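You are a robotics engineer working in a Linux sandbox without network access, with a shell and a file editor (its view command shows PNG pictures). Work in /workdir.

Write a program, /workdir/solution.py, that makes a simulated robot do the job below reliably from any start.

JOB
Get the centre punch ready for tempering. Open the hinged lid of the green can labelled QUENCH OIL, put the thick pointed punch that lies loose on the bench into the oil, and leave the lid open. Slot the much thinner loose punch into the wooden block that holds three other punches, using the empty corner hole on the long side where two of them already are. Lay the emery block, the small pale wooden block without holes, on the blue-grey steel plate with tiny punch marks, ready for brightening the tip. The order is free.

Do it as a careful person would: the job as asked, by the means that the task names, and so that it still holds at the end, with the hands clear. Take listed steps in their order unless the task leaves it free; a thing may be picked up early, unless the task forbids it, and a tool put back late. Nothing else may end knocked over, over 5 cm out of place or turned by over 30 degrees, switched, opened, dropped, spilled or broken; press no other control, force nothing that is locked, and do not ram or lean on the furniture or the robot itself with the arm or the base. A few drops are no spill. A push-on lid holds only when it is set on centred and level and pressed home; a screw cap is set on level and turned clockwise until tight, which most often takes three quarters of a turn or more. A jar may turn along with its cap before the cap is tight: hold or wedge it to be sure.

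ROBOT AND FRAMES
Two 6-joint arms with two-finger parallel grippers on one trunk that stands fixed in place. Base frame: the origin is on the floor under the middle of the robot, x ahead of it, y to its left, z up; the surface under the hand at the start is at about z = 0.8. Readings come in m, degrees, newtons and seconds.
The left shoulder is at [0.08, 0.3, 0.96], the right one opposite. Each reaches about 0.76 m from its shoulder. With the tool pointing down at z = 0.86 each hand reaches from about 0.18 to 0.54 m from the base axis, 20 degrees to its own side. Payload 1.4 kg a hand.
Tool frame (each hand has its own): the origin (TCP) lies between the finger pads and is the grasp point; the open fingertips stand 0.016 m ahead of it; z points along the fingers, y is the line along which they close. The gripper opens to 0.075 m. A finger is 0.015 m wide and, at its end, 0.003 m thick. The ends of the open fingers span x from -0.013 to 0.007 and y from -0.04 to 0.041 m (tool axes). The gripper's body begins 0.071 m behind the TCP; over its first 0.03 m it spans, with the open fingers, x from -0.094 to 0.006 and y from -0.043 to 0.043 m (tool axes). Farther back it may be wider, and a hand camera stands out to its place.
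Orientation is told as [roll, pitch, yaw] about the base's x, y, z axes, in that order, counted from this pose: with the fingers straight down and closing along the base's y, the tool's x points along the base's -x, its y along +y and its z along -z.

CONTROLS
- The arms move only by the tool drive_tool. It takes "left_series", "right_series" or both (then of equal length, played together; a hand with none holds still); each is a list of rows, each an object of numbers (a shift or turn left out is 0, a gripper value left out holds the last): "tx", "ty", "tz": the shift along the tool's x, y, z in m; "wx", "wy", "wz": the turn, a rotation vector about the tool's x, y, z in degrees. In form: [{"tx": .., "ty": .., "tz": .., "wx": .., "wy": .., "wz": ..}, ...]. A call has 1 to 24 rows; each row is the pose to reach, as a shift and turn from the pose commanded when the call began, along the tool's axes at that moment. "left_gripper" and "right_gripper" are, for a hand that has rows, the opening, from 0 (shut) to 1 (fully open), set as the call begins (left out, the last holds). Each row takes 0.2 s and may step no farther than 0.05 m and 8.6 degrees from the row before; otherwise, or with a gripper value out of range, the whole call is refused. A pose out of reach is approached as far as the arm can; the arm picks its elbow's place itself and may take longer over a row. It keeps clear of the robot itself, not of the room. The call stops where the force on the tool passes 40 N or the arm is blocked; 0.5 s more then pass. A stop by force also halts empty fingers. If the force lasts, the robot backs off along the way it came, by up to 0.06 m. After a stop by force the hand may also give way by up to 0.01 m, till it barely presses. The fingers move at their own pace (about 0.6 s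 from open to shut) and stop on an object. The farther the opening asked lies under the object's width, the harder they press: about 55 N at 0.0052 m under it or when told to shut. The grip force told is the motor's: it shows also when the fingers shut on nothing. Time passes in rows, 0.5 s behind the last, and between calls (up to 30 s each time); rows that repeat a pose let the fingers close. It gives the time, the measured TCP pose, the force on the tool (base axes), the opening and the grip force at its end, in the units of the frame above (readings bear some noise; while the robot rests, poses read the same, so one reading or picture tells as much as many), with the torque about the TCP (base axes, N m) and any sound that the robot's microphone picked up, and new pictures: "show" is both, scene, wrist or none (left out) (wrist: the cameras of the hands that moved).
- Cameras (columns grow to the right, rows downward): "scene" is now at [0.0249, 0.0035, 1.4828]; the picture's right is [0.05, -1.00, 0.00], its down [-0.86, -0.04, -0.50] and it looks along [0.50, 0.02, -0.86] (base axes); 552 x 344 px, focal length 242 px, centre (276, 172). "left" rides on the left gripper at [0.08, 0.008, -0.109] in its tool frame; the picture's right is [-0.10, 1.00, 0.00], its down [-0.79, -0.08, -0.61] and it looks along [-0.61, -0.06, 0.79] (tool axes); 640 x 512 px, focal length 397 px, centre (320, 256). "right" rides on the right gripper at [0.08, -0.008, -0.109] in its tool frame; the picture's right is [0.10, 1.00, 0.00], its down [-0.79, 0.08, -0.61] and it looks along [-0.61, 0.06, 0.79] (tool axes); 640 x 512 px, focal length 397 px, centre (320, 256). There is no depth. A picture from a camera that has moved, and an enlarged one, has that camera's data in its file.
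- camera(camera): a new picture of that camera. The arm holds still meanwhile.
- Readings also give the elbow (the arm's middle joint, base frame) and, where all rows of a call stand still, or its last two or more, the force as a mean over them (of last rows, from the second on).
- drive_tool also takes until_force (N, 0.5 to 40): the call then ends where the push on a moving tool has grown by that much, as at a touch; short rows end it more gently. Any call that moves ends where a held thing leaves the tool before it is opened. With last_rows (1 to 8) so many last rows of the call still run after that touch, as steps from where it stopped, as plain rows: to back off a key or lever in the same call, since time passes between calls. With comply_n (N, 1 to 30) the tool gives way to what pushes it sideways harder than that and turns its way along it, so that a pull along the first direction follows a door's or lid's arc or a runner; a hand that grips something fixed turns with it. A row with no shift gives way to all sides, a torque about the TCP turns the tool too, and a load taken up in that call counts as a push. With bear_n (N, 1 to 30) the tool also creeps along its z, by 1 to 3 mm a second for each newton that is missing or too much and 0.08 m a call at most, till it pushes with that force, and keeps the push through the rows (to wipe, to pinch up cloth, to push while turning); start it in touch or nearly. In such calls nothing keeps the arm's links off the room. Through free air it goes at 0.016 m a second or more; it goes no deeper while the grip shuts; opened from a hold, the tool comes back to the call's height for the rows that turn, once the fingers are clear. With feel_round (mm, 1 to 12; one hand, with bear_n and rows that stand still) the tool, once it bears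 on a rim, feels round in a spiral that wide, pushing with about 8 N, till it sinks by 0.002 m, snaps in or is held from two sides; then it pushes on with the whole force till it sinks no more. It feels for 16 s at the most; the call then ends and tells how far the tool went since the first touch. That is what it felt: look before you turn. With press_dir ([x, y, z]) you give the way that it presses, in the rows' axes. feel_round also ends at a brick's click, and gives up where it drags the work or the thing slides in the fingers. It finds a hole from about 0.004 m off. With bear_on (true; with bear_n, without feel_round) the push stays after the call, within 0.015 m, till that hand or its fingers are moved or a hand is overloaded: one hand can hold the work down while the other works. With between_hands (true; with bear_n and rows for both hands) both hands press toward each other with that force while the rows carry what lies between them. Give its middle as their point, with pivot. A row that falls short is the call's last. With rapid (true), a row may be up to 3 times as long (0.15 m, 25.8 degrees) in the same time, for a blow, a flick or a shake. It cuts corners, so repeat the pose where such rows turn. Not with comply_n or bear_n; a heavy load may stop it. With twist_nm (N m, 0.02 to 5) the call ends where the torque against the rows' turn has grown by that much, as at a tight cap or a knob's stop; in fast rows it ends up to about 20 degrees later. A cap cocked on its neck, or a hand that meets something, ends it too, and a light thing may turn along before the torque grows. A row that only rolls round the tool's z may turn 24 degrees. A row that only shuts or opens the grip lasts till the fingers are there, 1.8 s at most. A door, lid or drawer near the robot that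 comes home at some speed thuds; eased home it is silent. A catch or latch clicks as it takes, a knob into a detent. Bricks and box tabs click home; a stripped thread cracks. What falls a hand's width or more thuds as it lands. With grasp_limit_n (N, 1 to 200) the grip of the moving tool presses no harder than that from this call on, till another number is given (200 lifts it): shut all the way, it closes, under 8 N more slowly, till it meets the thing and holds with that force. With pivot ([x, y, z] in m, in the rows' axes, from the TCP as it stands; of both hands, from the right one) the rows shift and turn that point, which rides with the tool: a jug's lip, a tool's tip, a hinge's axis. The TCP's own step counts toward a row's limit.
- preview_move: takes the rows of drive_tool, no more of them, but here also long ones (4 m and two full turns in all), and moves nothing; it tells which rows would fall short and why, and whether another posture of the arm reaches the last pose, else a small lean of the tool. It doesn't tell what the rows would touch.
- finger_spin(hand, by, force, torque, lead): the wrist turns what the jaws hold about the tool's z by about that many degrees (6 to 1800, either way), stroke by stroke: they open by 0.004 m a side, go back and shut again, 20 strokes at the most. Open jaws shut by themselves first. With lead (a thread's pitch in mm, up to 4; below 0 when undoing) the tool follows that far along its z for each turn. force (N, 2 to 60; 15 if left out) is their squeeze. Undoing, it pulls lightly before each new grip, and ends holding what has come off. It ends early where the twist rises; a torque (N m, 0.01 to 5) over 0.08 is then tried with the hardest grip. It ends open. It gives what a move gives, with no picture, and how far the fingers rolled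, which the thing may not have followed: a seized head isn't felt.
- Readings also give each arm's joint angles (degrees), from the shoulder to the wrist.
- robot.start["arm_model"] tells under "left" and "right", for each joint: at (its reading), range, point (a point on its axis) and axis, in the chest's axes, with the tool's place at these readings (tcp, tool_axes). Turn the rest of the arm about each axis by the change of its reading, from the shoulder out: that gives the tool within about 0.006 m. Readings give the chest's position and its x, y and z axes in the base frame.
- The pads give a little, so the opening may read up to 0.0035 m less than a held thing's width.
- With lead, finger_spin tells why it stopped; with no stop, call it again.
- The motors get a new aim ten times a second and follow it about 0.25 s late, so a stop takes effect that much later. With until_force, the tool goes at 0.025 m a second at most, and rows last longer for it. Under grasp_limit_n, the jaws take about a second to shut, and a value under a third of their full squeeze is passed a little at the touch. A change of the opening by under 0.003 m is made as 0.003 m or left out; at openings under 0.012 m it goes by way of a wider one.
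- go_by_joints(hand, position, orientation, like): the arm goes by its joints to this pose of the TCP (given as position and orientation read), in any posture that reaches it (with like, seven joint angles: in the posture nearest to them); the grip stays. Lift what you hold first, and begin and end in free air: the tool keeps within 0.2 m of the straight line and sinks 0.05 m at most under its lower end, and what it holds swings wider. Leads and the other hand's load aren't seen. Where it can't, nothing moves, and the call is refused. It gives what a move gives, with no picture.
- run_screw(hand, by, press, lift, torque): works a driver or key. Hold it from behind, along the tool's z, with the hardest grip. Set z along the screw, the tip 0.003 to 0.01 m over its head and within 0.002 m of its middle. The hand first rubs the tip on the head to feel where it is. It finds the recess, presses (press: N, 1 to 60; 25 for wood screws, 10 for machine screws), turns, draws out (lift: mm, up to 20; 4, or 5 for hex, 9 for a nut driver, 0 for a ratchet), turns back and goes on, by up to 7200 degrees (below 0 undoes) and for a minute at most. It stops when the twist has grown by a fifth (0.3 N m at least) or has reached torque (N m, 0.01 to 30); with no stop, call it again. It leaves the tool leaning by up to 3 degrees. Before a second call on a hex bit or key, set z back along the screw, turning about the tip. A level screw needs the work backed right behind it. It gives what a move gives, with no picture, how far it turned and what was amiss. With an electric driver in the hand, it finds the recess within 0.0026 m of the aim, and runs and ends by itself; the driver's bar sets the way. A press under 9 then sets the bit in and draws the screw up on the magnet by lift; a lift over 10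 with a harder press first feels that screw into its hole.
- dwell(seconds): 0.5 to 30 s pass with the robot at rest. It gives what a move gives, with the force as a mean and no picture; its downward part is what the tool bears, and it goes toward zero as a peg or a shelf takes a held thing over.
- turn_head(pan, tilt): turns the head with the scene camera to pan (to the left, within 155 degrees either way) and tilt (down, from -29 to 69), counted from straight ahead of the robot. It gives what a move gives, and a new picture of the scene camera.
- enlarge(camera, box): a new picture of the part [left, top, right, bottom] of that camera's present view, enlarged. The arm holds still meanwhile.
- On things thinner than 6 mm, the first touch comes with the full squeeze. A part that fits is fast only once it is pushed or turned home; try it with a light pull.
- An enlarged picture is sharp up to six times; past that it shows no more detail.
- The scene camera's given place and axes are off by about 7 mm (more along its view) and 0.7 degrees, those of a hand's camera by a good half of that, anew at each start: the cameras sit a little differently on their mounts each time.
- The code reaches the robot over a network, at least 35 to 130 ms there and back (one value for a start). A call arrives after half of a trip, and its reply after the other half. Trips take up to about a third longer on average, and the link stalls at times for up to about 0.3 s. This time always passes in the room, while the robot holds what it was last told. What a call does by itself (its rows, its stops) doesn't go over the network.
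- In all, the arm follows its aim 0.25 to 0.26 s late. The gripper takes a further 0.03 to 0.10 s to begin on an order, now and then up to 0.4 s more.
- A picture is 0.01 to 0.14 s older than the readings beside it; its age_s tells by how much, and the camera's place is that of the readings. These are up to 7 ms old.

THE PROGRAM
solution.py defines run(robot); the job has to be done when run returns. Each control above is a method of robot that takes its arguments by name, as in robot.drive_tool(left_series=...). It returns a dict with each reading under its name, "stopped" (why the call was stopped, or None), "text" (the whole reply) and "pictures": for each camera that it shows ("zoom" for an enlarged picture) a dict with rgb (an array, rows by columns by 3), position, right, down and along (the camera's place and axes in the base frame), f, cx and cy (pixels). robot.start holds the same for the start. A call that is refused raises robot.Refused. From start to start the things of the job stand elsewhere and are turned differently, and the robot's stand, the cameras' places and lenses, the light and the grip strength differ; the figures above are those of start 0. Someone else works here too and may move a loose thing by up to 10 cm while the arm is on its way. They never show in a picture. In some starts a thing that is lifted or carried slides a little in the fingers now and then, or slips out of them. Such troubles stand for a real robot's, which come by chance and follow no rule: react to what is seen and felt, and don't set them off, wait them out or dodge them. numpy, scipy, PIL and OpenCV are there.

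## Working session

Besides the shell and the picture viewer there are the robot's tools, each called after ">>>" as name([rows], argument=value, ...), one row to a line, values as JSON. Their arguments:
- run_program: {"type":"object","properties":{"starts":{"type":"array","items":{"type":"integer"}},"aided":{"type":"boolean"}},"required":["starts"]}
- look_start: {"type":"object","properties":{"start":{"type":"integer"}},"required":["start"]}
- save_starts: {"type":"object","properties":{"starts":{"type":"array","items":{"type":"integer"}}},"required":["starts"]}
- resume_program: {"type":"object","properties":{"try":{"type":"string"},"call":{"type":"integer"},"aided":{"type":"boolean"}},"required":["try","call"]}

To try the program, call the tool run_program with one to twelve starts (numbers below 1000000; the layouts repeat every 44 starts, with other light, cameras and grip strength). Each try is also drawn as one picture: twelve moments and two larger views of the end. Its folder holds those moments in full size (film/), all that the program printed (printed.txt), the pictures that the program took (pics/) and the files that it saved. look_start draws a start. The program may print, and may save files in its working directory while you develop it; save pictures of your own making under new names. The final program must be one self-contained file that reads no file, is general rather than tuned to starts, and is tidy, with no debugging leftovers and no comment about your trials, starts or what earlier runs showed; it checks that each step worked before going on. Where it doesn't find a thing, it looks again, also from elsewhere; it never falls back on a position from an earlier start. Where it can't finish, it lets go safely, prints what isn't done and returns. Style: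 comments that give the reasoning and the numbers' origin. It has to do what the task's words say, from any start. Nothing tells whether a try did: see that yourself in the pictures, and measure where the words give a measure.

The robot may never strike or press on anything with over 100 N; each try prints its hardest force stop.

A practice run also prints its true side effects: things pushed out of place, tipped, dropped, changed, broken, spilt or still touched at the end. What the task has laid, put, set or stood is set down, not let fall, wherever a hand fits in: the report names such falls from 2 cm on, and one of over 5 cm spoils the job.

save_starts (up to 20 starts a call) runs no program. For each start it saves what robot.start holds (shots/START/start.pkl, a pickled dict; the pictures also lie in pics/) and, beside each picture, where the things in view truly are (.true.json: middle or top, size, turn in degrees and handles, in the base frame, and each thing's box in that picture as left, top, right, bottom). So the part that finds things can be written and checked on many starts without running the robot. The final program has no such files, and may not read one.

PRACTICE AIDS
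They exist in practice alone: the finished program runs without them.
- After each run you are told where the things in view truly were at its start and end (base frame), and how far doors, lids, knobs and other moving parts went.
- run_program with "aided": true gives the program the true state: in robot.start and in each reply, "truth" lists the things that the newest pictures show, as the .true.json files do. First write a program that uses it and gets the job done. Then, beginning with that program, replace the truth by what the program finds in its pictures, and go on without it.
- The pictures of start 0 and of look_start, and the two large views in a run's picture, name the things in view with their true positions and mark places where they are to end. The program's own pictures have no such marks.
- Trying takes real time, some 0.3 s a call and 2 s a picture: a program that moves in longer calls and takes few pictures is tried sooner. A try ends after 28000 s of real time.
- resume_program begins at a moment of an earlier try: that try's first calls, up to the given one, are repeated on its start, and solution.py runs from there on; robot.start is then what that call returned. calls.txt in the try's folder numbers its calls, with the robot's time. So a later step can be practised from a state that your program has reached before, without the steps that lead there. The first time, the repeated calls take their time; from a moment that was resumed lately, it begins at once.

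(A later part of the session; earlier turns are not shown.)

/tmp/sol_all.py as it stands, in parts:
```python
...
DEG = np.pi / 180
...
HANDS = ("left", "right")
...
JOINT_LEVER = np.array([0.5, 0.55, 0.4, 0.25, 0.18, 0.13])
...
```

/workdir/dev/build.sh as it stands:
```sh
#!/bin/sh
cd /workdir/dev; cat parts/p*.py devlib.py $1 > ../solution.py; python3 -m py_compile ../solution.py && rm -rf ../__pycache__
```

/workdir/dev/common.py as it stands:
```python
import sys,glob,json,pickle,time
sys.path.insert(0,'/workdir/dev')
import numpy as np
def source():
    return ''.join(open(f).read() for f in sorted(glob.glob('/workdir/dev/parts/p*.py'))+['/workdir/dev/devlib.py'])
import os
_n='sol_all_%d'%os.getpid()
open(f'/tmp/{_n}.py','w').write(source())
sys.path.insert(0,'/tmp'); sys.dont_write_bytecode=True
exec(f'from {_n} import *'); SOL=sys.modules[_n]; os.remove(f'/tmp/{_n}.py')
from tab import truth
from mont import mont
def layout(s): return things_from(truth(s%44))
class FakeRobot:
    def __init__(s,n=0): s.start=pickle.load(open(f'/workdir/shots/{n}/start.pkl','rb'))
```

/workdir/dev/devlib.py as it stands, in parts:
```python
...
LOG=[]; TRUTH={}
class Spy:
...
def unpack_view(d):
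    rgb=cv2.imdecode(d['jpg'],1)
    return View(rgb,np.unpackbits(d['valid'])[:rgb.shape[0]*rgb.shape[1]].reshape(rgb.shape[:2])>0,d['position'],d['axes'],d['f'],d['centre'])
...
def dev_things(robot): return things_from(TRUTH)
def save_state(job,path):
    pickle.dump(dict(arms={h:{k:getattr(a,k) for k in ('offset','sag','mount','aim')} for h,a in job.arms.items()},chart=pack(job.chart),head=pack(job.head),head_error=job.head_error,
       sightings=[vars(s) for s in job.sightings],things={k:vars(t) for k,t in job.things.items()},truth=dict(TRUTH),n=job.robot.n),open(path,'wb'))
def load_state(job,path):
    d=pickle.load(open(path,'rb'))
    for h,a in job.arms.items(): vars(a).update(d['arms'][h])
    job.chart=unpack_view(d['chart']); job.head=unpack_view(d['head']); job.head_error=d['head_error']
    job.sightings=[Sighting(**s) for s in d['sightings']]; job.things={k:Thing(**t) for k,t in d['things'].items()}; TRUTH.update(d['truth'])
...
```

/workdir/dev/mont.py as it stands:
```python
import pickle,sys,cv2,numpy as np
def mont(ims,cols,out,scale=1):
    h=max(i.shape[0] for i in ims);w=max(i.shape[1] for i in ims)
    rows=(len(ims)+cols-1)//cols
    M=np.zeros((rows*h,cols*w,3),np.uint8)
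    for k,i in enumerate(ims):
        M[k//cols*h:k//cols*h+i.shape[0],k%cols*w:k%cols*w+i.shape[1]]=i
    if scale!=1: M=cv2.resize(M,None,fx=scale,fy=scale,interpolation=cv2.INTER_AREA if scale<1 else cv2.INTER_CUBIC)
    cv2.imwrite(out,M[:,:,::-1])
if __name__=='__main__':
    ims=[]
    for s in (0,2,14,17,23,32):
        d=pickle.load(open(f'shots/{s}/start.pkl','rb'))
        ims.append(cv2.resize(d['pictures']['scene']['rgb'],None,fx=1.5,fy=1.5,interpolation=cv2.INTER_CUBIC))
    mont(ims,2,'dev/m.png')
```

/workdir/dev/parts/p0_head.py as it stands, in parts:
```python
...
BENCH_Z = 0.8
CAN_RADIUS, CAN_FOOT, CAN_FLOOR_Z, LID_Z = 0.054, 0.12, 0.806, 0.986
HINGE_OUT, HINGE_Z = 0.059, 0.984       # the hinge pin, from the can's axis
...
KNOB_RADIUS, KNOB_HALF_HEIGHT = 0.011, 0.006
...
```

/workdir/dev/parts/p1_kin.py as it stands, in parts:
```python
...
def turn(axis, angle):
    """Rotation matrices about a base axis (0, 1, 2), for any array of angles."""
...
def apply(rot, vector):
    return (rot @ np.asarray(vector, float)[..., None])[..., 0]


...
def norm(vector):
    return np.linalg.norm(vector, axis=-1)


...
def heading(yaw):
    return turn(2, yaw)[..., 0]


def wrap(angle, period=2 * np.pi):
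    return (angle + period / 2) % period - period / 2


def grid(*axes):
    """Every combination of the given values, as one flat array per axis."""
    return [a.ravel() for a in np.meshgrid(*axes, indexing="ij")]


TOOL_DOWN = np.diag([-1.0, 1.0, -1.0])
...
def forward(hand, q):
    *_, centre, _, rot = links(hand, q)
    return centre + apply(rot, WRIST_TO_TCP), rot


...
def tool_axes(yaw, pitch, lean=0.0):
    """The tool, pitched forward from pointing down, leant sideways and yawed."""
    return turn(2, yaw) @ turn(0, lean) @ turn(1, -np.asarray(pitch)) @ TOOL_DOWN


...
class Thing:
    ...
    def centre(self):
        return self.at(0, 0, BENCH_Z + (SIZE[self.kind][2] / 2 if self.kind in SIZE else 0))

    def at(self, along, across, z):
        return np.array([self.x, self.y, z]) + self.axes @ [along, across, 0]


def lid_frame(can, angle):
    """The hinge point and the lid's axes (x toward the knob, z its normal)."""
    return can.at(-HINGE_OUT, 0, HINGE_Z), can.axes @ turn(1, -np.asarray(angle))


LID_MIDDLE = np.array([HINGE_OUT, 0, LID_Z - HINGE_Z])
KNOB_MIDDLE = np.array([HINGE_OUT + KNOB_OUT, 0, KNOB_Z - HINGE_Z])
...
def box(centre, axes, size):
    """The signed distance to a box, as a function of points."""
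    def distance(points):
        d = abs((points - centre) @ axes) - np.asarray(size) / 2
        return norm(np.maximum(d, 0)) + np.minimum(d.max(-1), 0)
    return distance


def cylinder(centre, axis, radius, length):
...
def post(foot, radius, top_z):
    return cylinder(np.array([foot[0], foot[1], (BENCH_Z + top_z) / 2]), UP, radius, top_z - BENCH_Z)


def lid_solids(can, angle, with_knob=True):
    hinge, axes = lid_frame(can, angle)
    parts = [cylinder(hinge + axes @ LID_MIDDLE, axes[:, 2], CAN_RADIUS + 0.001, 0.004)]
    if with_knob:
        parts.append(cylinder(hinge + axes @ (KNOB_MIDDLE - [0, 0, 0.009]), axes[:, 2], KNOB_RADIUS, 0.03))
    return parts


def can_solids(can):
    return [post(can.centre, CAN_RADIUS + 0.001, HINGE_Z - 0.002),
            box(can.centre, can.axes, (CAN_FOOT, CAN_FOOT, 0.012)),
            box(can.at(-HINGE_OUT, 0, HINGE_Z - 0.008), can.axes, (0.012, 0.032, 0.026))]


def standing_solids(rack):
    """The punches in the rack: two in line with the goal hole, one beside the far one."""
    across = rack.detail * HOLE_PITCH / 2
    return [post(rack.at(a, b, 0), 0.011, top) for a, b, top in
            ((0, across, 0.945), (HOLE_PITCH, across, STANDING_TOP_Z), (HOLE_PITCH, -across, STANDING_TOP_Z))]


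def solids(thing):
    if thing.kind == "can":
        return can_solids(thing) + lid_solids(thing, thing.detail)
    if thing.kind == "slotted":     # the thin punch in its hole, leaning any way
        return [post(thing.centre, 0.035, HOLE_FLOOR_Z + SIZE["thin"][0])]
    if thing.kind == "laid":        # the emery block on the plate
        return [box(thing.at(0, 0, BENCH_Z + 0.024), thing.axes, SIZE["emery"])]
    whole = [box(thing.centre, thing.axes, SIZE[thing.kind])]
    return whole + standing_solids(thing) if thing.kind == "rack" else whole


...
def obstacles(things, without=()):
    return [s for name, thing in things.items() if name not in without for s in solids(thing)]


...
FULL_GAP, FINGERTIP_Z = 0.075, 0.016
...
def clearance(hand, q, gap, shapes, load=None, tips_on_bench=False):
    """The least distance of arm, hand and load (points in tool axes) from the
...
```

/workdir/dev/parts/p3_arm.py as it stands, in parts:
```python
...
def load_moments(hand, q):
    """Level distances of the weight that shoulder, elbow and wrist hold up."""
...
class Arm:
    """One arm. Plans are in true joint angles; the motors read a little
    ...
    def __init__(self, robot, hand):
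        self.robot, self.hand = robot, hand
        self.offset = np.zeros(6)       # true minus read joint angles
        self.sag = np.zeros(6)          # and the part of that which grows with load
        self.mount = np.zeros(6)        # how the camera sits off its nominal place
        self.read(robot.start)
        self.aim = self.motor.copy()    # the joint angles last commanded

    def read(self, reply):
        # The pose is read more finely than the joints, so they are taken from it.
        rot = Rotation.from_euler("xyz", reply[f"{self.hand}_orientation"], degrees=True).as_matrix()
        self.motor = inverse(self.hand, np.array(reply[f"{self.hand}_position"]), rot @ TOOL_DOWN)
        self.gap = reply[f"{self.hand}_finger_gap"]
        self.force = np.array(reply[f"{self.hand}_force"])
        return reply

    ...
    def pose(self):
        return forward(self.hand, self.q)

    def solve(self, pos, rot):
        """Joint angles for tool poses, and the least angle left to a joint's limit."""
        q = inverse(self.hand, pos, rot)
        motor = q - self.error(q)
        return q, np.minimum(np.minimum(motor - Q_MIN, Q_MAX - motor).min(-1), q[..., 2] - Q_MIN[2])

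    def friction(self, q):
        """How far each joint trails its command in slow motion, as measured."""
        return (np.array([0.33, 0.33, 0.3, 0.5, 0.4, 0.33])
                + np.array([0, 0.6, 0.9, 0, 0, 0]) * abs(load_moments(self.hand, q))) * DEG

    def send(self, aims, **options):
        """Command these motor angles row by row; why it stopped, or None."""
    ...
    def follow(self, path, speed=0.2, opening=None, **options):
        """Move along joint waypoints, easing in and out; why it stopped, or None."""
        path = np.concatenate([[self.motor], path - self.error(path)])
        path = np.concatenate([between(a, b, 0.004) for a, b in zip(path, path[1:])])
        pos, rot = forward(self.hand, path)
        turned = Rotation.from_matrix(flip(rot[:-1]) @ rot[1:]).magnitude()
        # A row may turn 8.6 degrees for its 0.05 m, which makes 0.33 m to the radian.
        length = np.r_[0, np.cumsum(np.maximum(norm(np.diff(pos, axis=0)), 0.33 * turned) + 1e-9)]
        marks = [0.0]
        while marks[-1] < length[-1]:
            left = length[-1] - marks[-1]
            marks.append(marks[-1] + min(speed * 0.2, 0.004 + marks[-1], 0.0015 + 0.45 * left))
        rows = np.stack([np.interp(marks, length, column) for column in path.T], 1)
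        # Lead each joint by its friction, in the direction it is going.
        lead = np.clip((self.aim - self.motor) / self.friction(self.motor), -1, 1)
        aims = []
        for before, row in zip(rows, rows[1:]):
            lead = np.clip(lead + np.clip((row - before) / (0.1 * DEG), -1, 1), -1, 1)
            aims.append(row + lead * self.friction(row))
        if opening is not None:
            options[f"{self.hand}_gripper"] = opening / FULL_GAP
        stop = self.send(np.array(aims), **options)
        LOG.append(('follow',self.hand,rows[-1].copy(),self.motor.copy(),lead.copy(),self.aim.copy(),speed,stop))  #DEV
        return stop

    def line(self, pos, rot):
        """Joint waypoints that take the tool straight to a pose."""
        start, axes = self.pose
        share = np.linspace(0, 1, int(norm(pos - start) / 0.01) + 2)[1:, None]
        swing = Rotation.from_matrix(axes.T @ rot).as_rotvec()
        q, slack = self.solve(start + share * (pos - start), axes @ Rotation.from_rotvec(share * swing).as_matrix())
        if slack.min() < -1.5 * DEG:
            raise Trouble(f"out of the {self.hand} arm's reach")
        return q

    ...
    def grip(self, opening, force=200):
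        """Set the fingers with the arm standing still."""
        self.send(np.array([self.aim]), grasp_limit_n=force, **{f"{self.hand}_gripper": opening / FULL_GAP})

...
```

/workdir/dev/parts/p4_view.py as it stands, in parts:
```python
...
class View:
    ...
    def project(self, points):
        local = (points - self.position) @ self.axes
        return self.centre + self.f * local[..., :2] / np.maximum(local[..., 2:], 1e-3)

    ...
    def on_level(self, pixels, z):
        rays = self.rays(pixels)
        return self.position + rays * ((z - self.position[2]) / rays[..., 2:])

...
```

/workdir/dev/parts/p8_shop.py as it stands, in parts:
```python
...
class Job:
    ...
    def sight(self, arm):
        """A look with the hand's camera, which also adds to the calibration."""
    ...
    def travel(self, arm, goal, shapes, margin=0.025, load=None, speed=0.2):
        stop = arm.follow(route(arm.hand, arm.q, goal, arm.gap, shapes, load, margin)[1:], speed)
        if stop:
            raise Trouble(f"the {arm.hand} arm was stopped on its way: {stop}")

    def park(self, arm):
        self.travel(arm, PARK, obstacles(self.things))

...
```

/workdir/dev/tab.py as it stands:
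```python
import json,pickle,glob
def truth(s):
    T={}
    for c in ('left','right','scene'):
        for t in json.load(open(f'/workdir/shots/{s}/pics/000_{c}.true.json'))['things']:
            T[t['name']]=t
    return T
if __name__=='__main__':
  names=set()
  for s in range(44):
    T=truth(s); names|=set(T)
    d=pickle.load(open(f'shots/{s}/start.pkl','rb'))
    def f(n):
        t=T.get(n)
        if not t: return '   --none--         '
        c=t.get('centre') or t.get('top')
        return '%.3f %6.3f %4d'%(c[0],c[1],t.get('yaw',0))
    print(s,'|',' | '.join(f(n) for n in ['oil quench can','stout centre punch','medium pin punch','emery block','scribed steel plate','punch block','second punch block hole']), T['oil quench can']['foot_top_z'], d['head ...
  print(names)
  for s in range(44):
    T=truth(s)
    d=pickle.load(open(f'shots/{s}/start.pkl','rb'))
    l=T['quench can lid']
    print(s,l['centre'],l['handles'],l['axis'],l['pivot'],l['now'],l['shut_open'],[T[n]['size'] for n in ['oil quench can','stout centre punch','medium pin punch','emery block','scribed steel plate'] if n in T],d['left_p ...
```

```bash
cd /workdir/dev; python3 - <<'E'
p='parts/p3_arm.py'; s=open(p).read()
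s=s.replace('''        self.read(robot.start)
''','''        self.drag = np.full(6, 0.8)     # the joints' friction, as a share of its usual size
        self.read(robot.start)
''')
s=s.replace('''        return (np.array([0.33, 0.33, 0.3, 0.5, 0.4, 0.33])
                + np.array([0, 0.6, 0.9, 0, 0, 0]) * abs(load_moments(self.hand, q))) * DEG''','''        return self.drag * (np.array([0.33, 0.33, 0.3, 0.5, 0.4, 0.33])
                            + np.array([0, 0.6, 0.9, 0, 0, 0]) * abs(load_moments(self.hand, q))) * DEG''')
open(p,'w').write(s)
E
cat > parts/p7_plan.py <<'E'
# ------------------------------------------------------------------ planning

LEAST_SLACK = 2 * DEG


def strain(arm, pos, rot, gap, shapes, least_room, ample_room=0.02, **options):
    """Joint angles for tool poses, and a cost for each: none with room to spare
    round the hand and in the joints, infinite where either runs out."""
    pos, rot = np.broadcast_to(pos, rot.shape[:-1]), rot
    q, slack = arm.solve(pos, rot)
    usable = (slack > LEAST_SLACK) & (q[..., 0] < 60 * DEG)
    room = np.full(slack.shape, -1.0)
    room[usable] = clearance(arm.hand, q[usable], gap, shapes, **options)
    cost = (np.maximum(1 - slack / (14 * DEG), 0)**2
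            + 1.5 * np.maximum((ample_room - room) / (ample_room - least_room), 0)**2)
    return q, np.where(room > least_room, cost, np.inf)


# The middle of the finger pads, where the knob's head is to lie.
KNOB_PINCH = np.array([-0.004, 0, 0.002])
KNOB_GAP = 0.045


def knob_grip(can, angle, spin, tilt):
    """The tool pinching the knob's head across, spun about and tilted from its axis."""
    hinge, axes = lid_frame(can, angle)
    rot = axes @ tool_axes(spin, tilt)
    return hinge + apply(axes, KNOB_MIDDLE) - apply(rot, KNOB_PINCH), rot


def plan_lid(arm, can, shapes, last=100 * DEG):
    """The cheapest way to swing the lid by its knob, as far as the arm can.

    The head is round, so it can spin and tilt between the pads as the lid
    turns; each 5 degrees of the lid may take 10 of either. Returns the cost and
    rows of lid angle, spin and tilt.
    """
    spins, tilts = np.arange(-180, 180, 10) * DEG, np.arange(-120, 121, 10) * DEG
    spin, tilt = np.meshgrid(spins, tilts, indexing="ij")
    angles = np.linspace(can.detail, last, int(round((last - can.detail) / (5 * DEG))) + 1)
    moves = list(itertools.product((-1, 0, 1), repeat=2))

    def shifted(table, move):
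        padded = np.pad(np.roll(table, move[0], 0), [(0, 0), (1, 1)] + [(0, 0)] * (table.ndim - 2),
                        constant_values=np.inf)
        return padded[:, 1 - move[1]:1 - move[1] + len(tilts)]

    def coming_and_going(angle):
        pos, rot = knob_grip(can, angle, spin, tilt)
        around = shapes + can_solids(can) + lid_solids(can, angle, with_knob=False)
        return strain(arm, pos - 0.04 * rot[..., 2], rot, KNOB_GAP, around, 0.004)[1]

    total, stages, before = coming_and_going(angles[0]), [], None
    for angle in angles:
        around = shapes + can_solids(can) + lid_solids(can, angle, with_knob=False)
        q, cost = strain(arm, *knob_grip(can, angle, spin, tilt), KNOB_GAP, around, 0.003, 0.012)
        options = [total]
        if before is not None:
            steps = [abs(shifted(before, move) - q).max(-1) for move in moves]
            options = [np.where(step < 25 * DEG, shifted(total, move) + 0.25 * np.hypot(*move), np.inf)
                       for move, step in zip(moves, steps)]
        total, before = np.min(options, 0) + 0.4 * cost, q
        if not np.isfinite(total).any():
            break
        stages.append((total, np.argmin(options, 0)))
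    while stages and not np.isfinite(total := stages[-1][0] + coming_and_going(angles[len(stages) - 1])).any():
        stages.pop()
    if len(stages) < 2:
        return np.inf, np.zeros((1, 3))
    i, j = np.unravel_index(total.argmin(), total.shape)
    rows = []
    for angle, (_, choice) in reversed(list(zip(angles, stages))):
        rows.append((angle, spins[i], tilts[j]))
        move = moves[choice[i, j]]
        i, j = (i - move[0]) % len(spins), j - move[1]
    return total.min(), np.unwrap(rows[::-1], axis=0)


E
cat > t10.py <<'E'
from common import *
for s in map(int,sys.argv[1:]):
    W=layout(s); o=[]; t=time.time()
    for h in HANDS:
        a=Arm(FakeRobot(s),h); c,rows=plan_lid(a,W['can'],obstacles(W,['can'])); r=(rows/DEG).round().astype(int)
        o.append('%s %.1f %s>%s'%(h[0],c,r[0][1:],r[-1]))
    print(s,'%.2f %.2f %4.0f'%(W['can'].x,W['can'].y,wrap(W['can'].yaw)/DEG),*o,'%.1fs'%(time.time()-t))
E
python3 t10.py $(seq 0 43)
```

```text
0 0.55 0.02   -4 l 2.9 [-70  90]>[100 -90  70] r 1.3 [80 90]>[100  90  80] 0.5s
1 0.68 -0.01 -114 l 1.0 [90 80]>[100  90  80] r 2.1 [140  80]>[ 40 140 100] 0.2s
2 0.74 0.08 -131 l 1.0 [100  80]>[ 40 100  90] r 2.1 [160  90]>[ 10 160 100] 0.1s
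3 0.62 0.08    8 l 1.9 [-70  80]>[100 -90  80] r 2.3 [60 80]>[100  90  80] 0.4s
4 0.60 0.05   20 l 1.1 [-90  90]>[100 -90  80] r 4.3 [60 90]>[100  90  60] 0.4s
5 0.59 0.10  -15 l 5.9 [50 70]>[100  50   0] r 1.0 [80 80]>[100  80  80] 0.4s
6 0.55 -0.04   68 l 1.1 [-100   80]>[ 100 -100   90] r 1.2 [-80  80]>[100 -90  80] 0.4s
7 0.74 0.07  -93 l 1.0 [80 80]>[100  80  80] r 2.5 [120  90]>[ 10 130 100] 0.2s
8 0.53 0.12  -14 l 3.0 [110 -50]>[100  90 -40] r 1.0 [90 80]>[100  90  80] 0.5s
9 0.61 0.11  -39 l 3.4 [70 80]>[100  90  70] r 1.0 [90 80]>[100  90  80] 0.4s
10 0.60 0.02   81 l 1.0 [-100   80]>[ 100 -100   80] r 1.1 [-90  90]>[100 -90  80] 0.3s
11 0.60 0.04  -37 l 5.0 [60 80]>[100  90  60] r 1.0 [90 80]>[100  90  80] 0.4s
12 0.63 -0.03  -34 l 5.7 [50 90]>[100  90  50] r 1.0 [90 80]>[100  90  80] 0.4s
13 0.67 -0.01 -124 l 1.0 [90 80]>[100  90  80] r 2.2 [140  80]>[ 40 140 100] 0.2s
14 0.57 0.27   21 l 2.5 [100 -40]>[100  90 -40] r inf [0 0]>[0 0 0] 0.3s
15 0.55 0.02  -89 l 1.0 [90 80]>[100  90  80] r 1.1 [90 80]>[100  90  90] 0.3s
16 0.56 0.09 -178 l 2.8 [130  80]>[ 65 130 100] r 2.1 [-140   80]>[  50 -140  100] 0.2s
17 0.45 0.21  -16 l 3.2 [-120  -40]>[100 -80 -30] r 3.1 [110  80]>[ 95 130 100] 0.4s
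18 0.61 0.10 -180 l 3.0 [130  80]>[ 55 130 100] r 2.1 [-140   80]>[  40 -140  100] 0.1s
19 0.52 0.04 -115 l 1.0 [110  80]>[100 110  80] r 2.2 [140  80]>[ 60 140 100] 0.3s
20 0.52 0.04   41 l 1.4 [-80  80]>[100 -90  80] r 5.8 [-50  80]>[100 -50   0] 0.4s
21 0.48 0.10  103 l 1.1 [-110   80]>[ 100 -110   90] r 1.1 [-80  80]>[100 -90  80] 0.3s
22 0.57 0.08  -23 l 5.8 [-30  50]>[100 -30   0] r 1.0 [90 80]>[100  90  80] 0.4s
23 0.63 0.17  -33 l 3.4 [70 80]>[100  90  70] r 1.1 [70 90]>[100  70  80] 0.3s
24 0.63 0.11  168 l 1.9 [-180   90]>[  45 -180  100] r 2.6 [-130   80]>[  40 -130  100] 0.1s
25 0.61 0.10   75 l 1.0 [-100   80]>[ 100 -100   80] r 1.1 [-80  90]>[100 -80  80] 0.3s
26 0.58 0.12 -178 l 2.7 [150  80]>[ 60 140 100] r 2.7 [-130   80]>[  45 -130  100] 0.2s
27 0.54 0.02   13 l 1.1 [-80  80]>[100 -90  80] r 3.4 [70 80]>[100  90  70] 0.5s
28 0.51 0.30  -70 l 1.0 [90 80]>[100  90  80] r 2.9 [120  80]>[ 25 130 100] 0.3s
29 0.61 0.03 -168 l 1.8 [100  90]>[60 90 90] r 1.9 [-150   80]>[  40 -150  100] 0.2s
30 0.61 0.15   -3 l 4.9 [-60  80]>[100 -90  60] r 1.2 [70 90]>[100  80  80] 0.4s
31 0.71 0.10  100 l 1.0 [-90  80]>[ 65 -90  90] r inf [0 0]>[0 0 0] 0.1s
32 0.42 0.26  158 l 2.7 [-140   80]>[  80 -140  100] r 1.0 [-90  80]>[100 -90  80] 0.2s
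33 0.65 0.00  134 l 2.2 [-140   80]>[  40 -140  100] r 1.1 [-90  80]>[100 -90  90] 0.2s
34 0.56 0.10  177 l 2.1 [140  80]>[ 60 140 100] r 3.0 [-120   80]>[  55 -130  100] 0.2s
35 0.61 0.19  179 l 1.9 [-180   90]>[  50 -180  100] r 2.9 [-130   80]>[  30 -130  100] 0.1s
36 0.68 0.03  -94 l 1.0 [80 80]>[100  80  80] r 1.0 [100  80]>[ 40 100  90] 0.2s
37 0.58 0.07  175 l 2.1 [140  80]>[ 55 140 100] r 2.7 [-130   80]>[  55 -130  100] 0.2s
38 0.53 0.04   93 l 1.1 [-90  80]>[100 -90  90] r 1.0 [-90  80]>[100 -90  80] 0.3s
39 0.46 0.03  175 l 2.6 [120  80]>[ 75 130 100] r 1.5 [-100   80]>[ 100 -100   90] 0.2s
40 0.66 0.04   80 l 1.0 [-100   80]>[ 100 -100   80] r 1.1 [-80  90]>[100 -80  80] 0.3s
41 0.66 0.02    1 l 2.1 [-70  90]>[100 -90  80] r 2.1 [60 80]>[100  90  80] 0.4s
42 0.43 0.26   91 l 1.0 [-110   80]>[ 100 -110   80] r 4.6 [-30  80]>[100 -80  60] 0.3s
43 0.59 0.06  -69 l 1.1 [90 90]>[100  90  80] r 1.0 [90 80]>[100  90  80] 0.3s
```

```bash
cd /workdir/dev; cat > m_lid.py <<'E'
def lid_now(robot):
    robot.camera(camera='scene'); return TRUTH['quench can lid']['now'],TRUTH['oil quench can']['centre'],TRUTH['oil quench can']['yaw']
def run(robot):
    robot=Spy(robot); job=Job(robot); load_state(job,'/workdir/runs/012_start0/state.pkl')
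    try:
        job.things=dev_things(robot); can=job.things['can']; arm=job.arms['right']
        others=obstacles(job.things,['can'])
        for stop in (20,45,70,85,100):
            can.detail=lid_now(robot)[0]*DEG
            c,rows=plan_lid(arm,can,others,stop*DEG)
            pos,rot=knob_grip(can,*rows[0])
            job.travel(arm,arm.solve(pos-0.04*rot[:,2],rot)[0],obstacles(job.things))
            arm.follow(arm.line(pos,rot),0.05,opening=KNOB_GAP)
            job.sight(arm)
            arm.grip(0,8)
            print('gap',arm.gap,'err',(arm.pose[0]-pos)*1e3,'F',arm.force,end=' ')
            fine=np.stack([np.interp(np.arange(0,len(rows)-0.9,0.5),np.arange(len(rows)),c) for c in rows.T],1)
            pos,rot=knob_grip(can,*fine.T)
            st=arm.follow(arm.solve(pos,rot)[0][1:],0.05)
            print(stop,st,'gap',arm.gap,'F',arm.force,lid_now(robot)[0],end=' ')
            arm.grip(KNOB_GAP); robot.dwell(seconds=3)
            print('released',lid_now(robot))
            arm.follow(arm.line(pos[-1]-0.04*rot[-1][:,2],rot[-1]),0.05)
        job.park(arm)
    finally:
        pickle.dump(LOG,open('log.pkl','wb'))
E
./build.sh m_lid.py
```

```text
(no output)
```

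>>> resume_program(try="012_start0", call=68, aided=true)

```text
start 0: the program ran to its end; ended at 276 s after 63 calls; force stops 0; side effects: none; picture: runs/013_start0/film.png
truly, at the start (base frame, m): quench can lid middle [0.556, 0.017, 0.986], turned to -0.0 degrees (shut 0.0, open 105.0); stout centre punch middle [0.377, 0.068, 0.811], turned 115.0 degrees; oil quench can middle [0.554, 0.017, 0.89], turned 86.0 degrees; medium pin punch middle [0.359, 0.298, 0.807], turned 58.0 degrees; second punch block hole top [0.488, 0.289, 0.812], turned -90.0 degrees; emery block middle [0.46, -0.255, 0.811], turned 135.0 degrees; scribed steel plate middle [0.699, -0.146, 0.806], turned 81.0 degrees; medium flat-nosed punch middle [0.53, 0.289, 0.877], turned -7.0 degrees; punch block middle [0.53, 0.31, 0.83], turned -90.0 degrees; short flat-nosed punch middle [0.572, 0.289, 0.872], turned -18.0 degrees; long flat-nosed punch middle [0.572, 0.331, 0.887], turned -17.0 degrees; punch drawer middle [0.52, 0.489, 0.692], slid to 0.0 (shut 0.0, open 0.33); abrasives drawer middle [0.52, -0.08, 0.692], slid to 0.0 (shut 0.0, open 0.33); wire brush middle [0.767, 0.409, 0.814], turned -86.0 degrees; forge gas knob middle [0.787, -0.288, 0.835], turned to 0.0 degrees (shut 0.0, open 160.0); rusty steel plate middle [0.76, -0.535, 0.805], turned -2.0 degrees
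truly, at the end (base frame, m): quench can lid middle [0.477, 0.022, 1.042], turned to 105.0 degrees (shut 0.0, open 105.0); stout centre punch middle [0.377, 0.068, 0.811], turned 115.0 degrees; oil quench can middle [0.554, 0.017, 0.89], turned 86.0 degrees; medium pin punch middle [0.359, 0.298, 0.807], turned 58.0 degrees; second punch block hole top [0.488, 0.289, 0.812], turned -90.0 degrees; emery block middle [0.385, -0.226, 0.811], turned 134.0 degrees; scribed steel plate middle [0.699, -0.146, 0.806], turned 81.0 degrees; vice screw bar middle [0.265, 0.875, 0.846], turned to 0.0 degrees (shut 0.0, open 200.0); vice jaw middle [0.34, 0.875, 0.87], slid to 0.0 (shut 0.0, open 0.08)
truly, parts that move: quench can lid turns from 0 (shut) to 105 (open) degrees: -0 at the start, -0 to 105 on the way, 105 at the end; punch drawer slides from 0 (shut) to 330 (open) mm: 0 at the start, 0 to 0 on the way, 0 at the end; abrasives drawer slides from 0 (shut) to 330 (open) mm: 0 at the start, 0 to 0 on the way, 0 at the end; forge gas knob turns from 0 (shut) to 160 (open) degrees: 0 at the start, 0 to 0 on the way, 0 at the end; vice jaw slides from 0 (shut) to 80 (open) mm: 0 at the start, 0 to 0 on the way, 0 at the end; bench grinder wheels turns from 0 (shut) to 180 (open) degrees: 0 at the start, 0 to 0 on the way, 0 at the end; forge door turns from 0 (shut) to 110 (open) degrees: 0 at the start, 0 to 0 on the way, 0 at the end; vice screw bar turns from 0 (shut) to 200 (open) degrees: 0 at the start, 0 to 0 on the way, 0 at the end
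gap 0.0213 err [ 2.285 -0.509  0.15 ] F [-2.4 -2.1 -1. ] 20 None gap 0.0213 F [2.  0.2 4.2] 20.5 released (-0.0, [0.554, 0.017, 0.89], 86.0)
gap 0.0217 err [-1.651  2.095 -0.824] F [-3.9 -2.4  0.7] 45 None gap 0.0216 F [ 5.1  1.4 -1.1] 44.4 released (-0.0, [0.554, 0.017, 0.89], 86.0)
gap 0.0217 err [-2.227  1.504  0.374] F [-4.2 -1.4 -0.2] 70 None gap 0.0217 F [ 2.9 -0.4  0.2] 69.0 released (-0.0, [0.554, 0.017, 0.89], 86.0)
gap 0.0217 err [-1.649  1.697 -0.676] F [-5.4 -1.   0.7] 85 None gap 0.0217 F [ 2.9 -0.2 -0.2] 85.5 released (85.5, [0.554, 0.017, 0.89], 86.0)
gap 0.0212 err [-0.162 -0.521 -7.826] F [-5.2 -3.7  0. ] 100 None gap 0.0212 F [7.8 6.4 3.5] 101.4 released (105.0, [0.554, 0.017, 0.89], 86.0)
```

```bash
cd /workdir/dev; cat > t11.py <<'E'
from common import *
def best(arm,W,pinch,leans=(0,)):
    can=W['can']; sh=obstacles(W,['can'])+can_solids(can)
    sp,ti,le=grid(np.arange(-180,180,5)*DEG,np.arange(80,136,2.5)*DEG,np.array(leans)*DEG)
    top=0
    for a in np.arange(30,101,5)*DEG:
        hinge,ax=lid_frame(can,a); rot=ax@turn(2,sp)@turn(1,-ti)@TOOL_DOWN@turn(2,le)
        pos=hinge+apply(ax,KNOB_MIDDLE)-apply(rot,pinch)
        q,c=strain(arm,pos,rot,0.022,sh+lid_solids(can,a,False),0.002)
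        if np.isfinite(c).any(): top=a
    return round(top/DEG)
for s in (2,16,18,24,26,29,31,34,35,37):
    W=layout(s); o=[]
    for h in HANDS:
        a=Arm(FakeRobot(s),h)
        o.append((h[0],best(a,W,[-0.004,0,0.002]),best(a,W,[0.002,0,0.008]),best(a,W,[0.004,0,0.01]),best(a,W,[0.002,0,0.008],(-20,0,20))))
    print(s,'%.2f %.2f %4.0f'%(W['can'].x,W['can'].y,wrap(W['can'].yaw)/DEG),*o)
E
python3 t11.py; cat > t12.py <<'E'
from common import *
L=pickle.load(open('/workdir/runs/013_start0/log.pkl','rb'))
V=[unpack_view(e[4]) for e in L if e[0]=='sight']
mont([V[0].rgb,V[4].rgb],2,'m.png',1.2)
E
python3 t12.py
```

```text
2 0.74 0.08 -131 ('l', 100, 100, 100, 100) ('r', 0, 0, 0, 0)
16 0.56 0.09 -178 ('l', 100, 100, 100, 100) ('r', 100, 100, 100, 100)
18 0.61 0.10 -180 ('l', 95, 100, 100, 100) ('r', 65, 70, 75, 70)
24 0.63 0.11  168 ('l', 60, 65, 70, 65) ('r', 70, 80, 85, 80)
26 0.58 0.12 -178 ('l', 100, 100, 100, 100) ('r', 70, 80, 85, 80)
29 0.61 0.03 -168 ('l', 100, 100, 100, 100) ('r', 60, 65, 70, 65)
31 0.71 0.10  100 ('l', 100, 100, 100, 100) ('r', 100, 100, 100, 100)
34 0.56 0.10  177 ('l', 100, 100, 100, 100) ('r', 100, 100, 100, 100)
35 0.61 0.19  179 ('l', 85, 100, 100, 100) ('r', 45, 50, 55, 50)
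37 0.58 0.07  175 ('l', 100, 100, 100, 100) ('r', 100, 100, 100, 100)
```

View /workdir/dev/m.png

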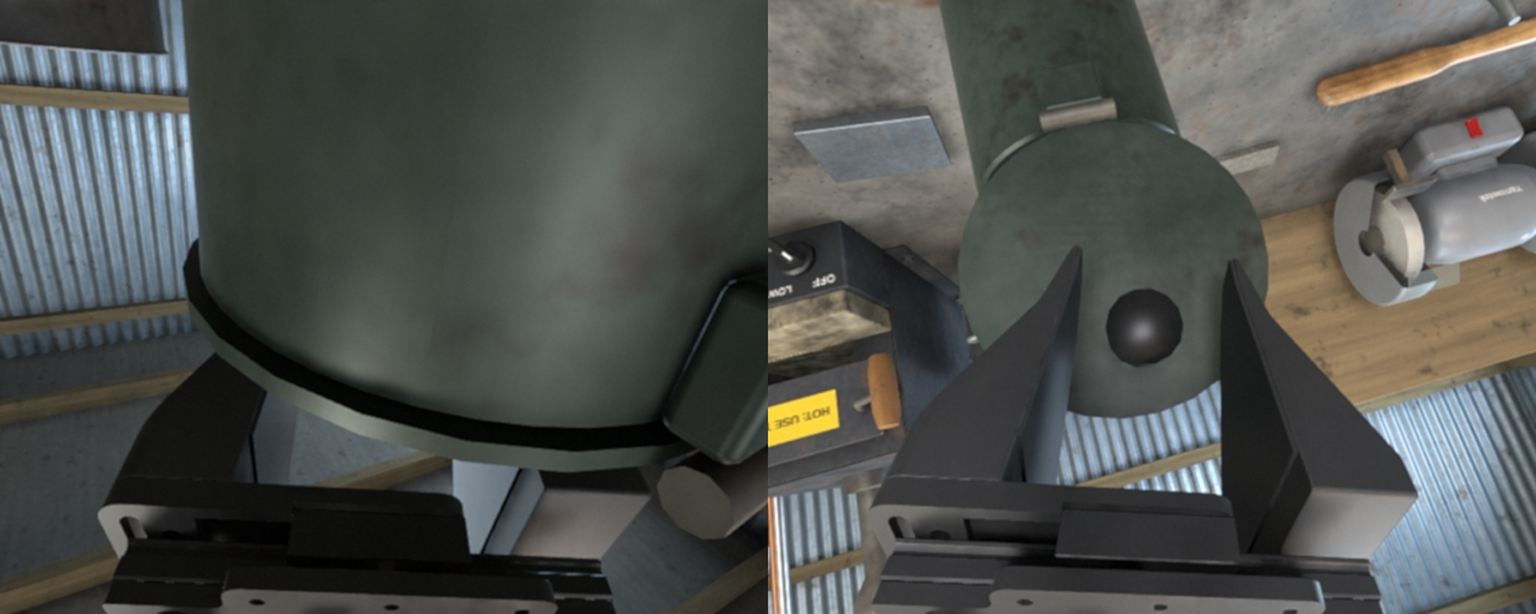

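```bash
cd /workdir/dev; cat > t12.py <<'E'
from common import *
L=pickle.load(open('/workdir/runs/013_start0/log.pkl','rb'))
S=[e for e in L if e[0]=='sight']
V=[unpack_view(e[4]) for e in S]
W=layout(0); can=W['can']
v=V[0]
print(v.position, norm(v.position[:2]-can.centre[:2]))
# points read off the picture (scale 1.2)
wall=np.array([(200,250),(207,300),(250,340),(330,385),(450,418),(560,428),(655,420)])/1.2
under=np.array([(184,270),(190,310),(215,338),(300,392),(450,436),(560,448),(650,443)])/1.2
top=np.array([(187,305),(215,355),(300,410),(450,455),(560,469),(650,463)])/1.2
def circ(px,z):
    P=v.on_level(px,z)[:,:2]
    r=least_squares(lambda c:norm(P-c[:2])-c[2],[can.x,can.y,0.05]); return r.x,r.fun*1000
for z in (0.98,0.984): print(z,circ(wall,z),circ(under,z))
for z in (0.984,0.988): print(z,circ(top,z))
im=cv2.resize(np.clip(v.rgb*1.8,0,255).astype(np.uint8),None,fx=2,fy=2,interpolation=cv2.INTER_CUBIC)
a=np.linspace(0,2*np.pi,90)
for r,z,c in ((0.052,0.984,(255,0,0)),(0.055,0.984,(0,255,0)),(0.055,0.988,(0,255,255))):
    for u in v.project(np.c_[can.x+r*np.cos(a),can.y+r*np.sin(a),0*a+z]): cv2.circle(im,tuple(((u+0.5)*2).astype(int).tolist()),2,c,-1)
cv2.imwrite('m.png',im[300:,:,::-1])
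E
python3 t12.py
```

```text
[ 0.477 -0.046  0.945] 0.09950309356888094
0.98 (array([0.548, 0.011, 0.049]), array([ 0.066, -0.   , -0.291,  0.209,  0.115, -0.052, -0.047])) (array([0.547, 0.009, 0.05 ]), array([-0.209,  0.287,  0.038,  0.015, -0.227, -0.061,  0.157]))
0.984 (array([0.557, 0.018, 0.055]), array([ 0.074, -0.   , -0.325,  0.233,  0.128, -0.058, -0.052])) (array([0.555, 0.016, 0.056]), array([-0.233,  0.32 ,  0.043,  0.017, -0.254, -0.068,  0.175]))
0.984 (array([0.55 , 0.013, 0.053]), array([-0.204,  0.326,  0.081, -0.357,  0.028,  0.126]))
0.988 (array([0.557, 0.019, 0.059]), array([-0.225,  0.36 ,  0.089, -0.393,  0.031,  0.139]))
```

View /workdir/dev/m.png

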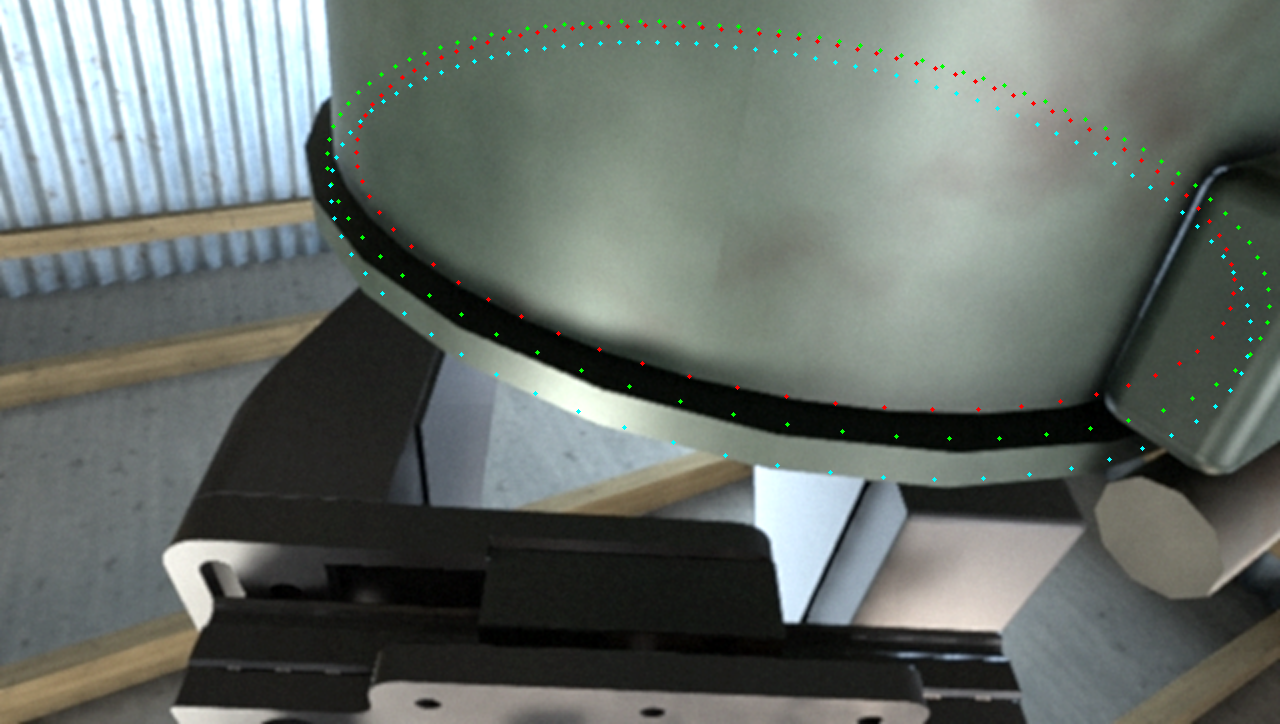

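```bash
cd /workdir/dev; python3 - <<'E'
p='parts/p0_head.py'; s=open(p).read()
s=s.replace('CAN_RADIUS, CAN_FOOT, CAN_FLOOR_Z, LID_Z = 0.054, 0.12, 0.806, 0.986','CAN_RADIUS, CAN_FOOT, CAN_FLOOR_Z, CAN_RIM_Z = 0.052, 0.12, 0.806, 0.98\nLID_RADIUS, LID_Z = 0.055, 0.986')
open(p,'w').write(s)
p='parts/p1_kin.py'; s=open(p).read()
old=s[s.index('def lid_solids'):s.index('def standing_solids')]
s=s.replace(old,'''def lid_solid(can, angle, under=0.002, over=0.002):
    """The lid's plate; thickened on one side, it keeps fingers to the other."""
    hinge, axes = lid_frame(can, angle)
    return cylinder(hinge + axes @ (LID_MIDDLE + [0, 0, (over - under) / 2]), axes[:, 2], LID_RADIUS, over + under)


def knob_solid(can, angle):
    hinge, axes = lid_frame(can, angle)
    return cylinder(hinge + axes @ (KNOB_MIDDLE - [0, 0, 0.009]), axes[:, 2], KNOB_RADIUS, 0.03)


def can_solids(can):
    return [post(can.centre, LID_RADIUS, CAN_RIM_Z + 0.002),
            box(can.centre, can.axes, (CAN_FOOT, CAN_FOOT, 0.012)),
            box(can.at(-HINGE_OUT, 0, HINGE_Z - 0.008), can.axes, (0.012, 0.032, 0.026))]


''')
s=s.replace('return can_solids(thing) + lid_solids(thing, thing.detail)','return can_solids(thing) + [lid_solid(thing, thing.detail), knob_solid(thing, thing.detail)]')
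open(p,'w').write(s)
p='parts/p3_arm.py'; s=open(p).read()
s=s.replace('''        self.read(robot.start)
''','''        self.lead = np.zeros(6)         # which way each joint's command pulls, -1 to 1
        self.read(robot.start)
''')
s=s.replace('''        lead = np.clip((self.aim - self.motor) / self.friction(self.motor), -1, 1)
        aims = []
        for before, row in zip(rows, rows[1:]):
            lead = np.clip(lead + np.clip((row - before) / (0.1 * DEG), -1, 1), -1, 1)
            aims.append(row + lead * self.friction(row))
''','''        aims = []
        for before, row in zip(rows, rows[1:]):
            self.lead = np.clip(self.lead + np.clip((row - before) / (0.1 * DEG), -1, 1), -1, 1)
            aims.append(row + self.lead * self.friction(row))
''')
s=s.replace("self.motor.copy(),lead.copy()","self.motor.copy(),self.lead.copy()")
s=s.replace('''    def line(self''','''    def learn_drag(self):
        """After a move through free air, what the joints trail by is their friction."""
        seen = self.drag * self.lead * (self.aim - self.motor) / self.friction(self.motor)
        self.drag = np.clip(self.drag + 0.2 * (abs(self.lead) == 1) * (seen - self.drag), 0.3, 1.5)

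    def settle(self, q):
        """Take out what is left of a miss; a joint that turns back must first undo its lead."""
        for _ in range(3):
            miss = q - self.q
            LOG.append(('settle',self.hand,_,miss.copy(),forward(self.hand,q)[0]-self.pose[0]))  #DEV
            if norm(forward(self.hand, q)[0] - self.pose[0]) < 0.0015:
                return
            worth = abs(miss) * JOINT_LEVER > 0.0005
            lead = np.where(worth, np.sign(miss), self.lead)
            step = worth * miss + (lead - self.lead) * self.friction(self.motor)
            self.lead = lead
            self.send(self.aim + np.array([0.4, 0.7, 0.9, 1, 1])[:, None] * np.clip(step, -3 * DEG, 3 * DEG))

    def line(self''')
s=s.replace('''                self.aim = self.motor.copy()
                return reply''','''                self.aim, self.lead = self.motor.copy(), np.zeros(6)
                return reply''')
s=s.replace('''        self.aim = self.motor.copy()
        self.read(reply)''','''        self.aim, self.lead = self.motor.copy(), np.zeros(6)
        self.read(reply)''')
open(p,'w').write(s)
p='parts/p7_plan.py'; s=open(p).read()
s=s.replace("np.arange(-120, 121, 10) * DEG","np.arange(-50, 101, 10) * DEG")
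s=s.replace("shapes + can_solids(can) + lid_solids(can, angle, with_knob=False)","shapes + can_solids(can) + [lid_solid(can, angle, under=0.02)]")
s+='''def plan_rim_lift(arm, can, shapes, last=100 * DEG):
    """The cheapest way to lift the lid by its edge and push it over from beneath.

    The lid overhangs the wall by 3 mm. The shut fingers, held flat like a
    chisel, touch the wall below it, slide up, slip in over the rim and follow
    the lid's arc. Returns the cost and the joint angles: off the wall, at the
    wall, the way up, and drawn back.
    """
    bearing, dip, roll, swing = grid(np.arange(-75, 76, 5) * DEG, np.array([0, 8, 16]) * DEG,
                                     np.array([-90, 90]) * DEG, np.arange(-30, 31, 15) * DEG)
    outward = heading(can.yaw + bearing)

    def tool(tip, share=0.0):
        rot = tool_axes(can.yaw + bearing + np.pi + share * swing, np.pi / 2 - dip * (1 - share)) @ turn(2, roll)
        return tip - FINGERTIP_Z * rot[..., 2], rot

    # Radius and height of the tip. It is aimed 2 mm into the wall, to be sure to touch it.
    stages = [strain(arm, *tool(can.at(0, 0, z) + radius * outward), 0.0, shapes, 0.01) for radius, z in (
        (CAN_RADIUS + 0.03, CAN_RIM_Z - 0.012), (CAN_RADIUS - 0.002, CAN_RIM_Z - 0.012),
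        (CAN_RADIUS - 0.002, CAN_RIM_Z + 0.008), (CAN_RADIUS - 0.006, CAN_RIM_Z + 0.016),
        (CAN_RADIUS - 0.018, CAN_RIM_Z + 0.022))]
    on_lid = LID_MIDDLE + 0.025 * heading(bearing) - [0, 0, 0.005]
    for share in np.linspace(0, 1, 12):
        angle = 22 * DEG + share * (last - 22 * DEG)
        hinge, axes = lid_frame(can, angle)
        pos, rot = tool(hinge + on_lid @ axes.T, share)
        # The fingers are to touch the lid, so it is checked a little farther open.
        around = shapes + can_solids(can) + [lid_solid(can, angle + 8 * DEG, over=0.02)]
        stages.append(strain(arm, pos, rot, 0.0, around, 0.002, 0.008))
    stages.append(strain(arm, pos - 0.05 * rot[..., 2], rot, 0.0, around, 0.002, 0.008))
    q, costs = (np.array(part) for part in zip(*stages))
    cost = 0.4 * costs.sum(0) + (bearing / (50 * DEG))**2 + abs(swing) + dip
    return cost.min(), q[:, cost.argmin()]


'''
open(p,'w').write(s)
p='parts/p8_shop.py'; s=open(p).read()
s=s.replace('''was stopped on its way: {stop}")
''','''was stopped on its way: {stop}")
        if load is None:
            arm.learn_drag()
''')
open(p,'w').write(s)
p='devlib.py'; s=open(p).read()
s=s.replace("('offset','sag','mount','aim')","('offset','sag','mount','aim','drag','lead')")
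open(p,'w').write(s)
E
cat > t10.py <<'E'
from common import *
rng=np.random.default_rng(0)
def ev(W,s):
    o=[]
    for h in HANDS:
        a=Arm(FakeRobot(0),h); sh=obstacles(W,['can']); c,rows=plan_lid(a,W['can'],sh); c2,q=plan_rim_lift(a,W['can'],sh)
        o+=[c if rows[-1][0]>94*DEG else np.inf,c2]
    o=np.array(o)
    if o[[0,2]].min()>3: print(s,'%.2f %.2f %4.0f'%(W['can'].x,W['can'].y,wrap(W['can'].yaw)/DEG),o.round(1))
for s in range(44): ev(layout(s),s)
print('random yaw')
for s in range(44):
    W=layout(s); W['can'].yaw=rng.uniform(-np.pi,np.pi); ev(W,s)
E
python3 t10.py
```

```text
2 0.74 0.08 -131 [inf 0.2 inf inf]
16 0.56 0.09 -178 [inf  0. inf  0.]
17 0.45 0.21  -16 [3.2 inf 3.1 2.7]
18 0.61 0.10 -180 [inf  0. inf  0.]
24 0.63 0.11  168 [inf  0. inf  0.]
26 0.58 0.12 -178 [inf  0. inf  0.]
29 0.61 0.03 -168 [inf  0. inf  0.]
31 0.71 0.10  100 [inf 1.9 inf inf]
34 0.56 0.10  177 [inf  0. inf  0.]
35 0.61 0.19  179 [inf 0.  inf 0.4]
37 0.58 0.07  175 [inf  0. inf  0.]
random yaw
2 0.74 0.08 -165 [inf 0.1 inf inf]
3 0.62 0.08 -174 [inf  0. inf  0.]
9 0.61 0.11  157 [inf 0.1 inf 0.2]
11 0.60 0.04 -179 [inf  0. inf  0.]
13 0.67 -0.01 -168 [inf  0. inf  0.]
26 0.58 0.12  179 [inf  0. inf  0.]
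27 0.54 0.02  173 [inf  0. inf  0.]
```

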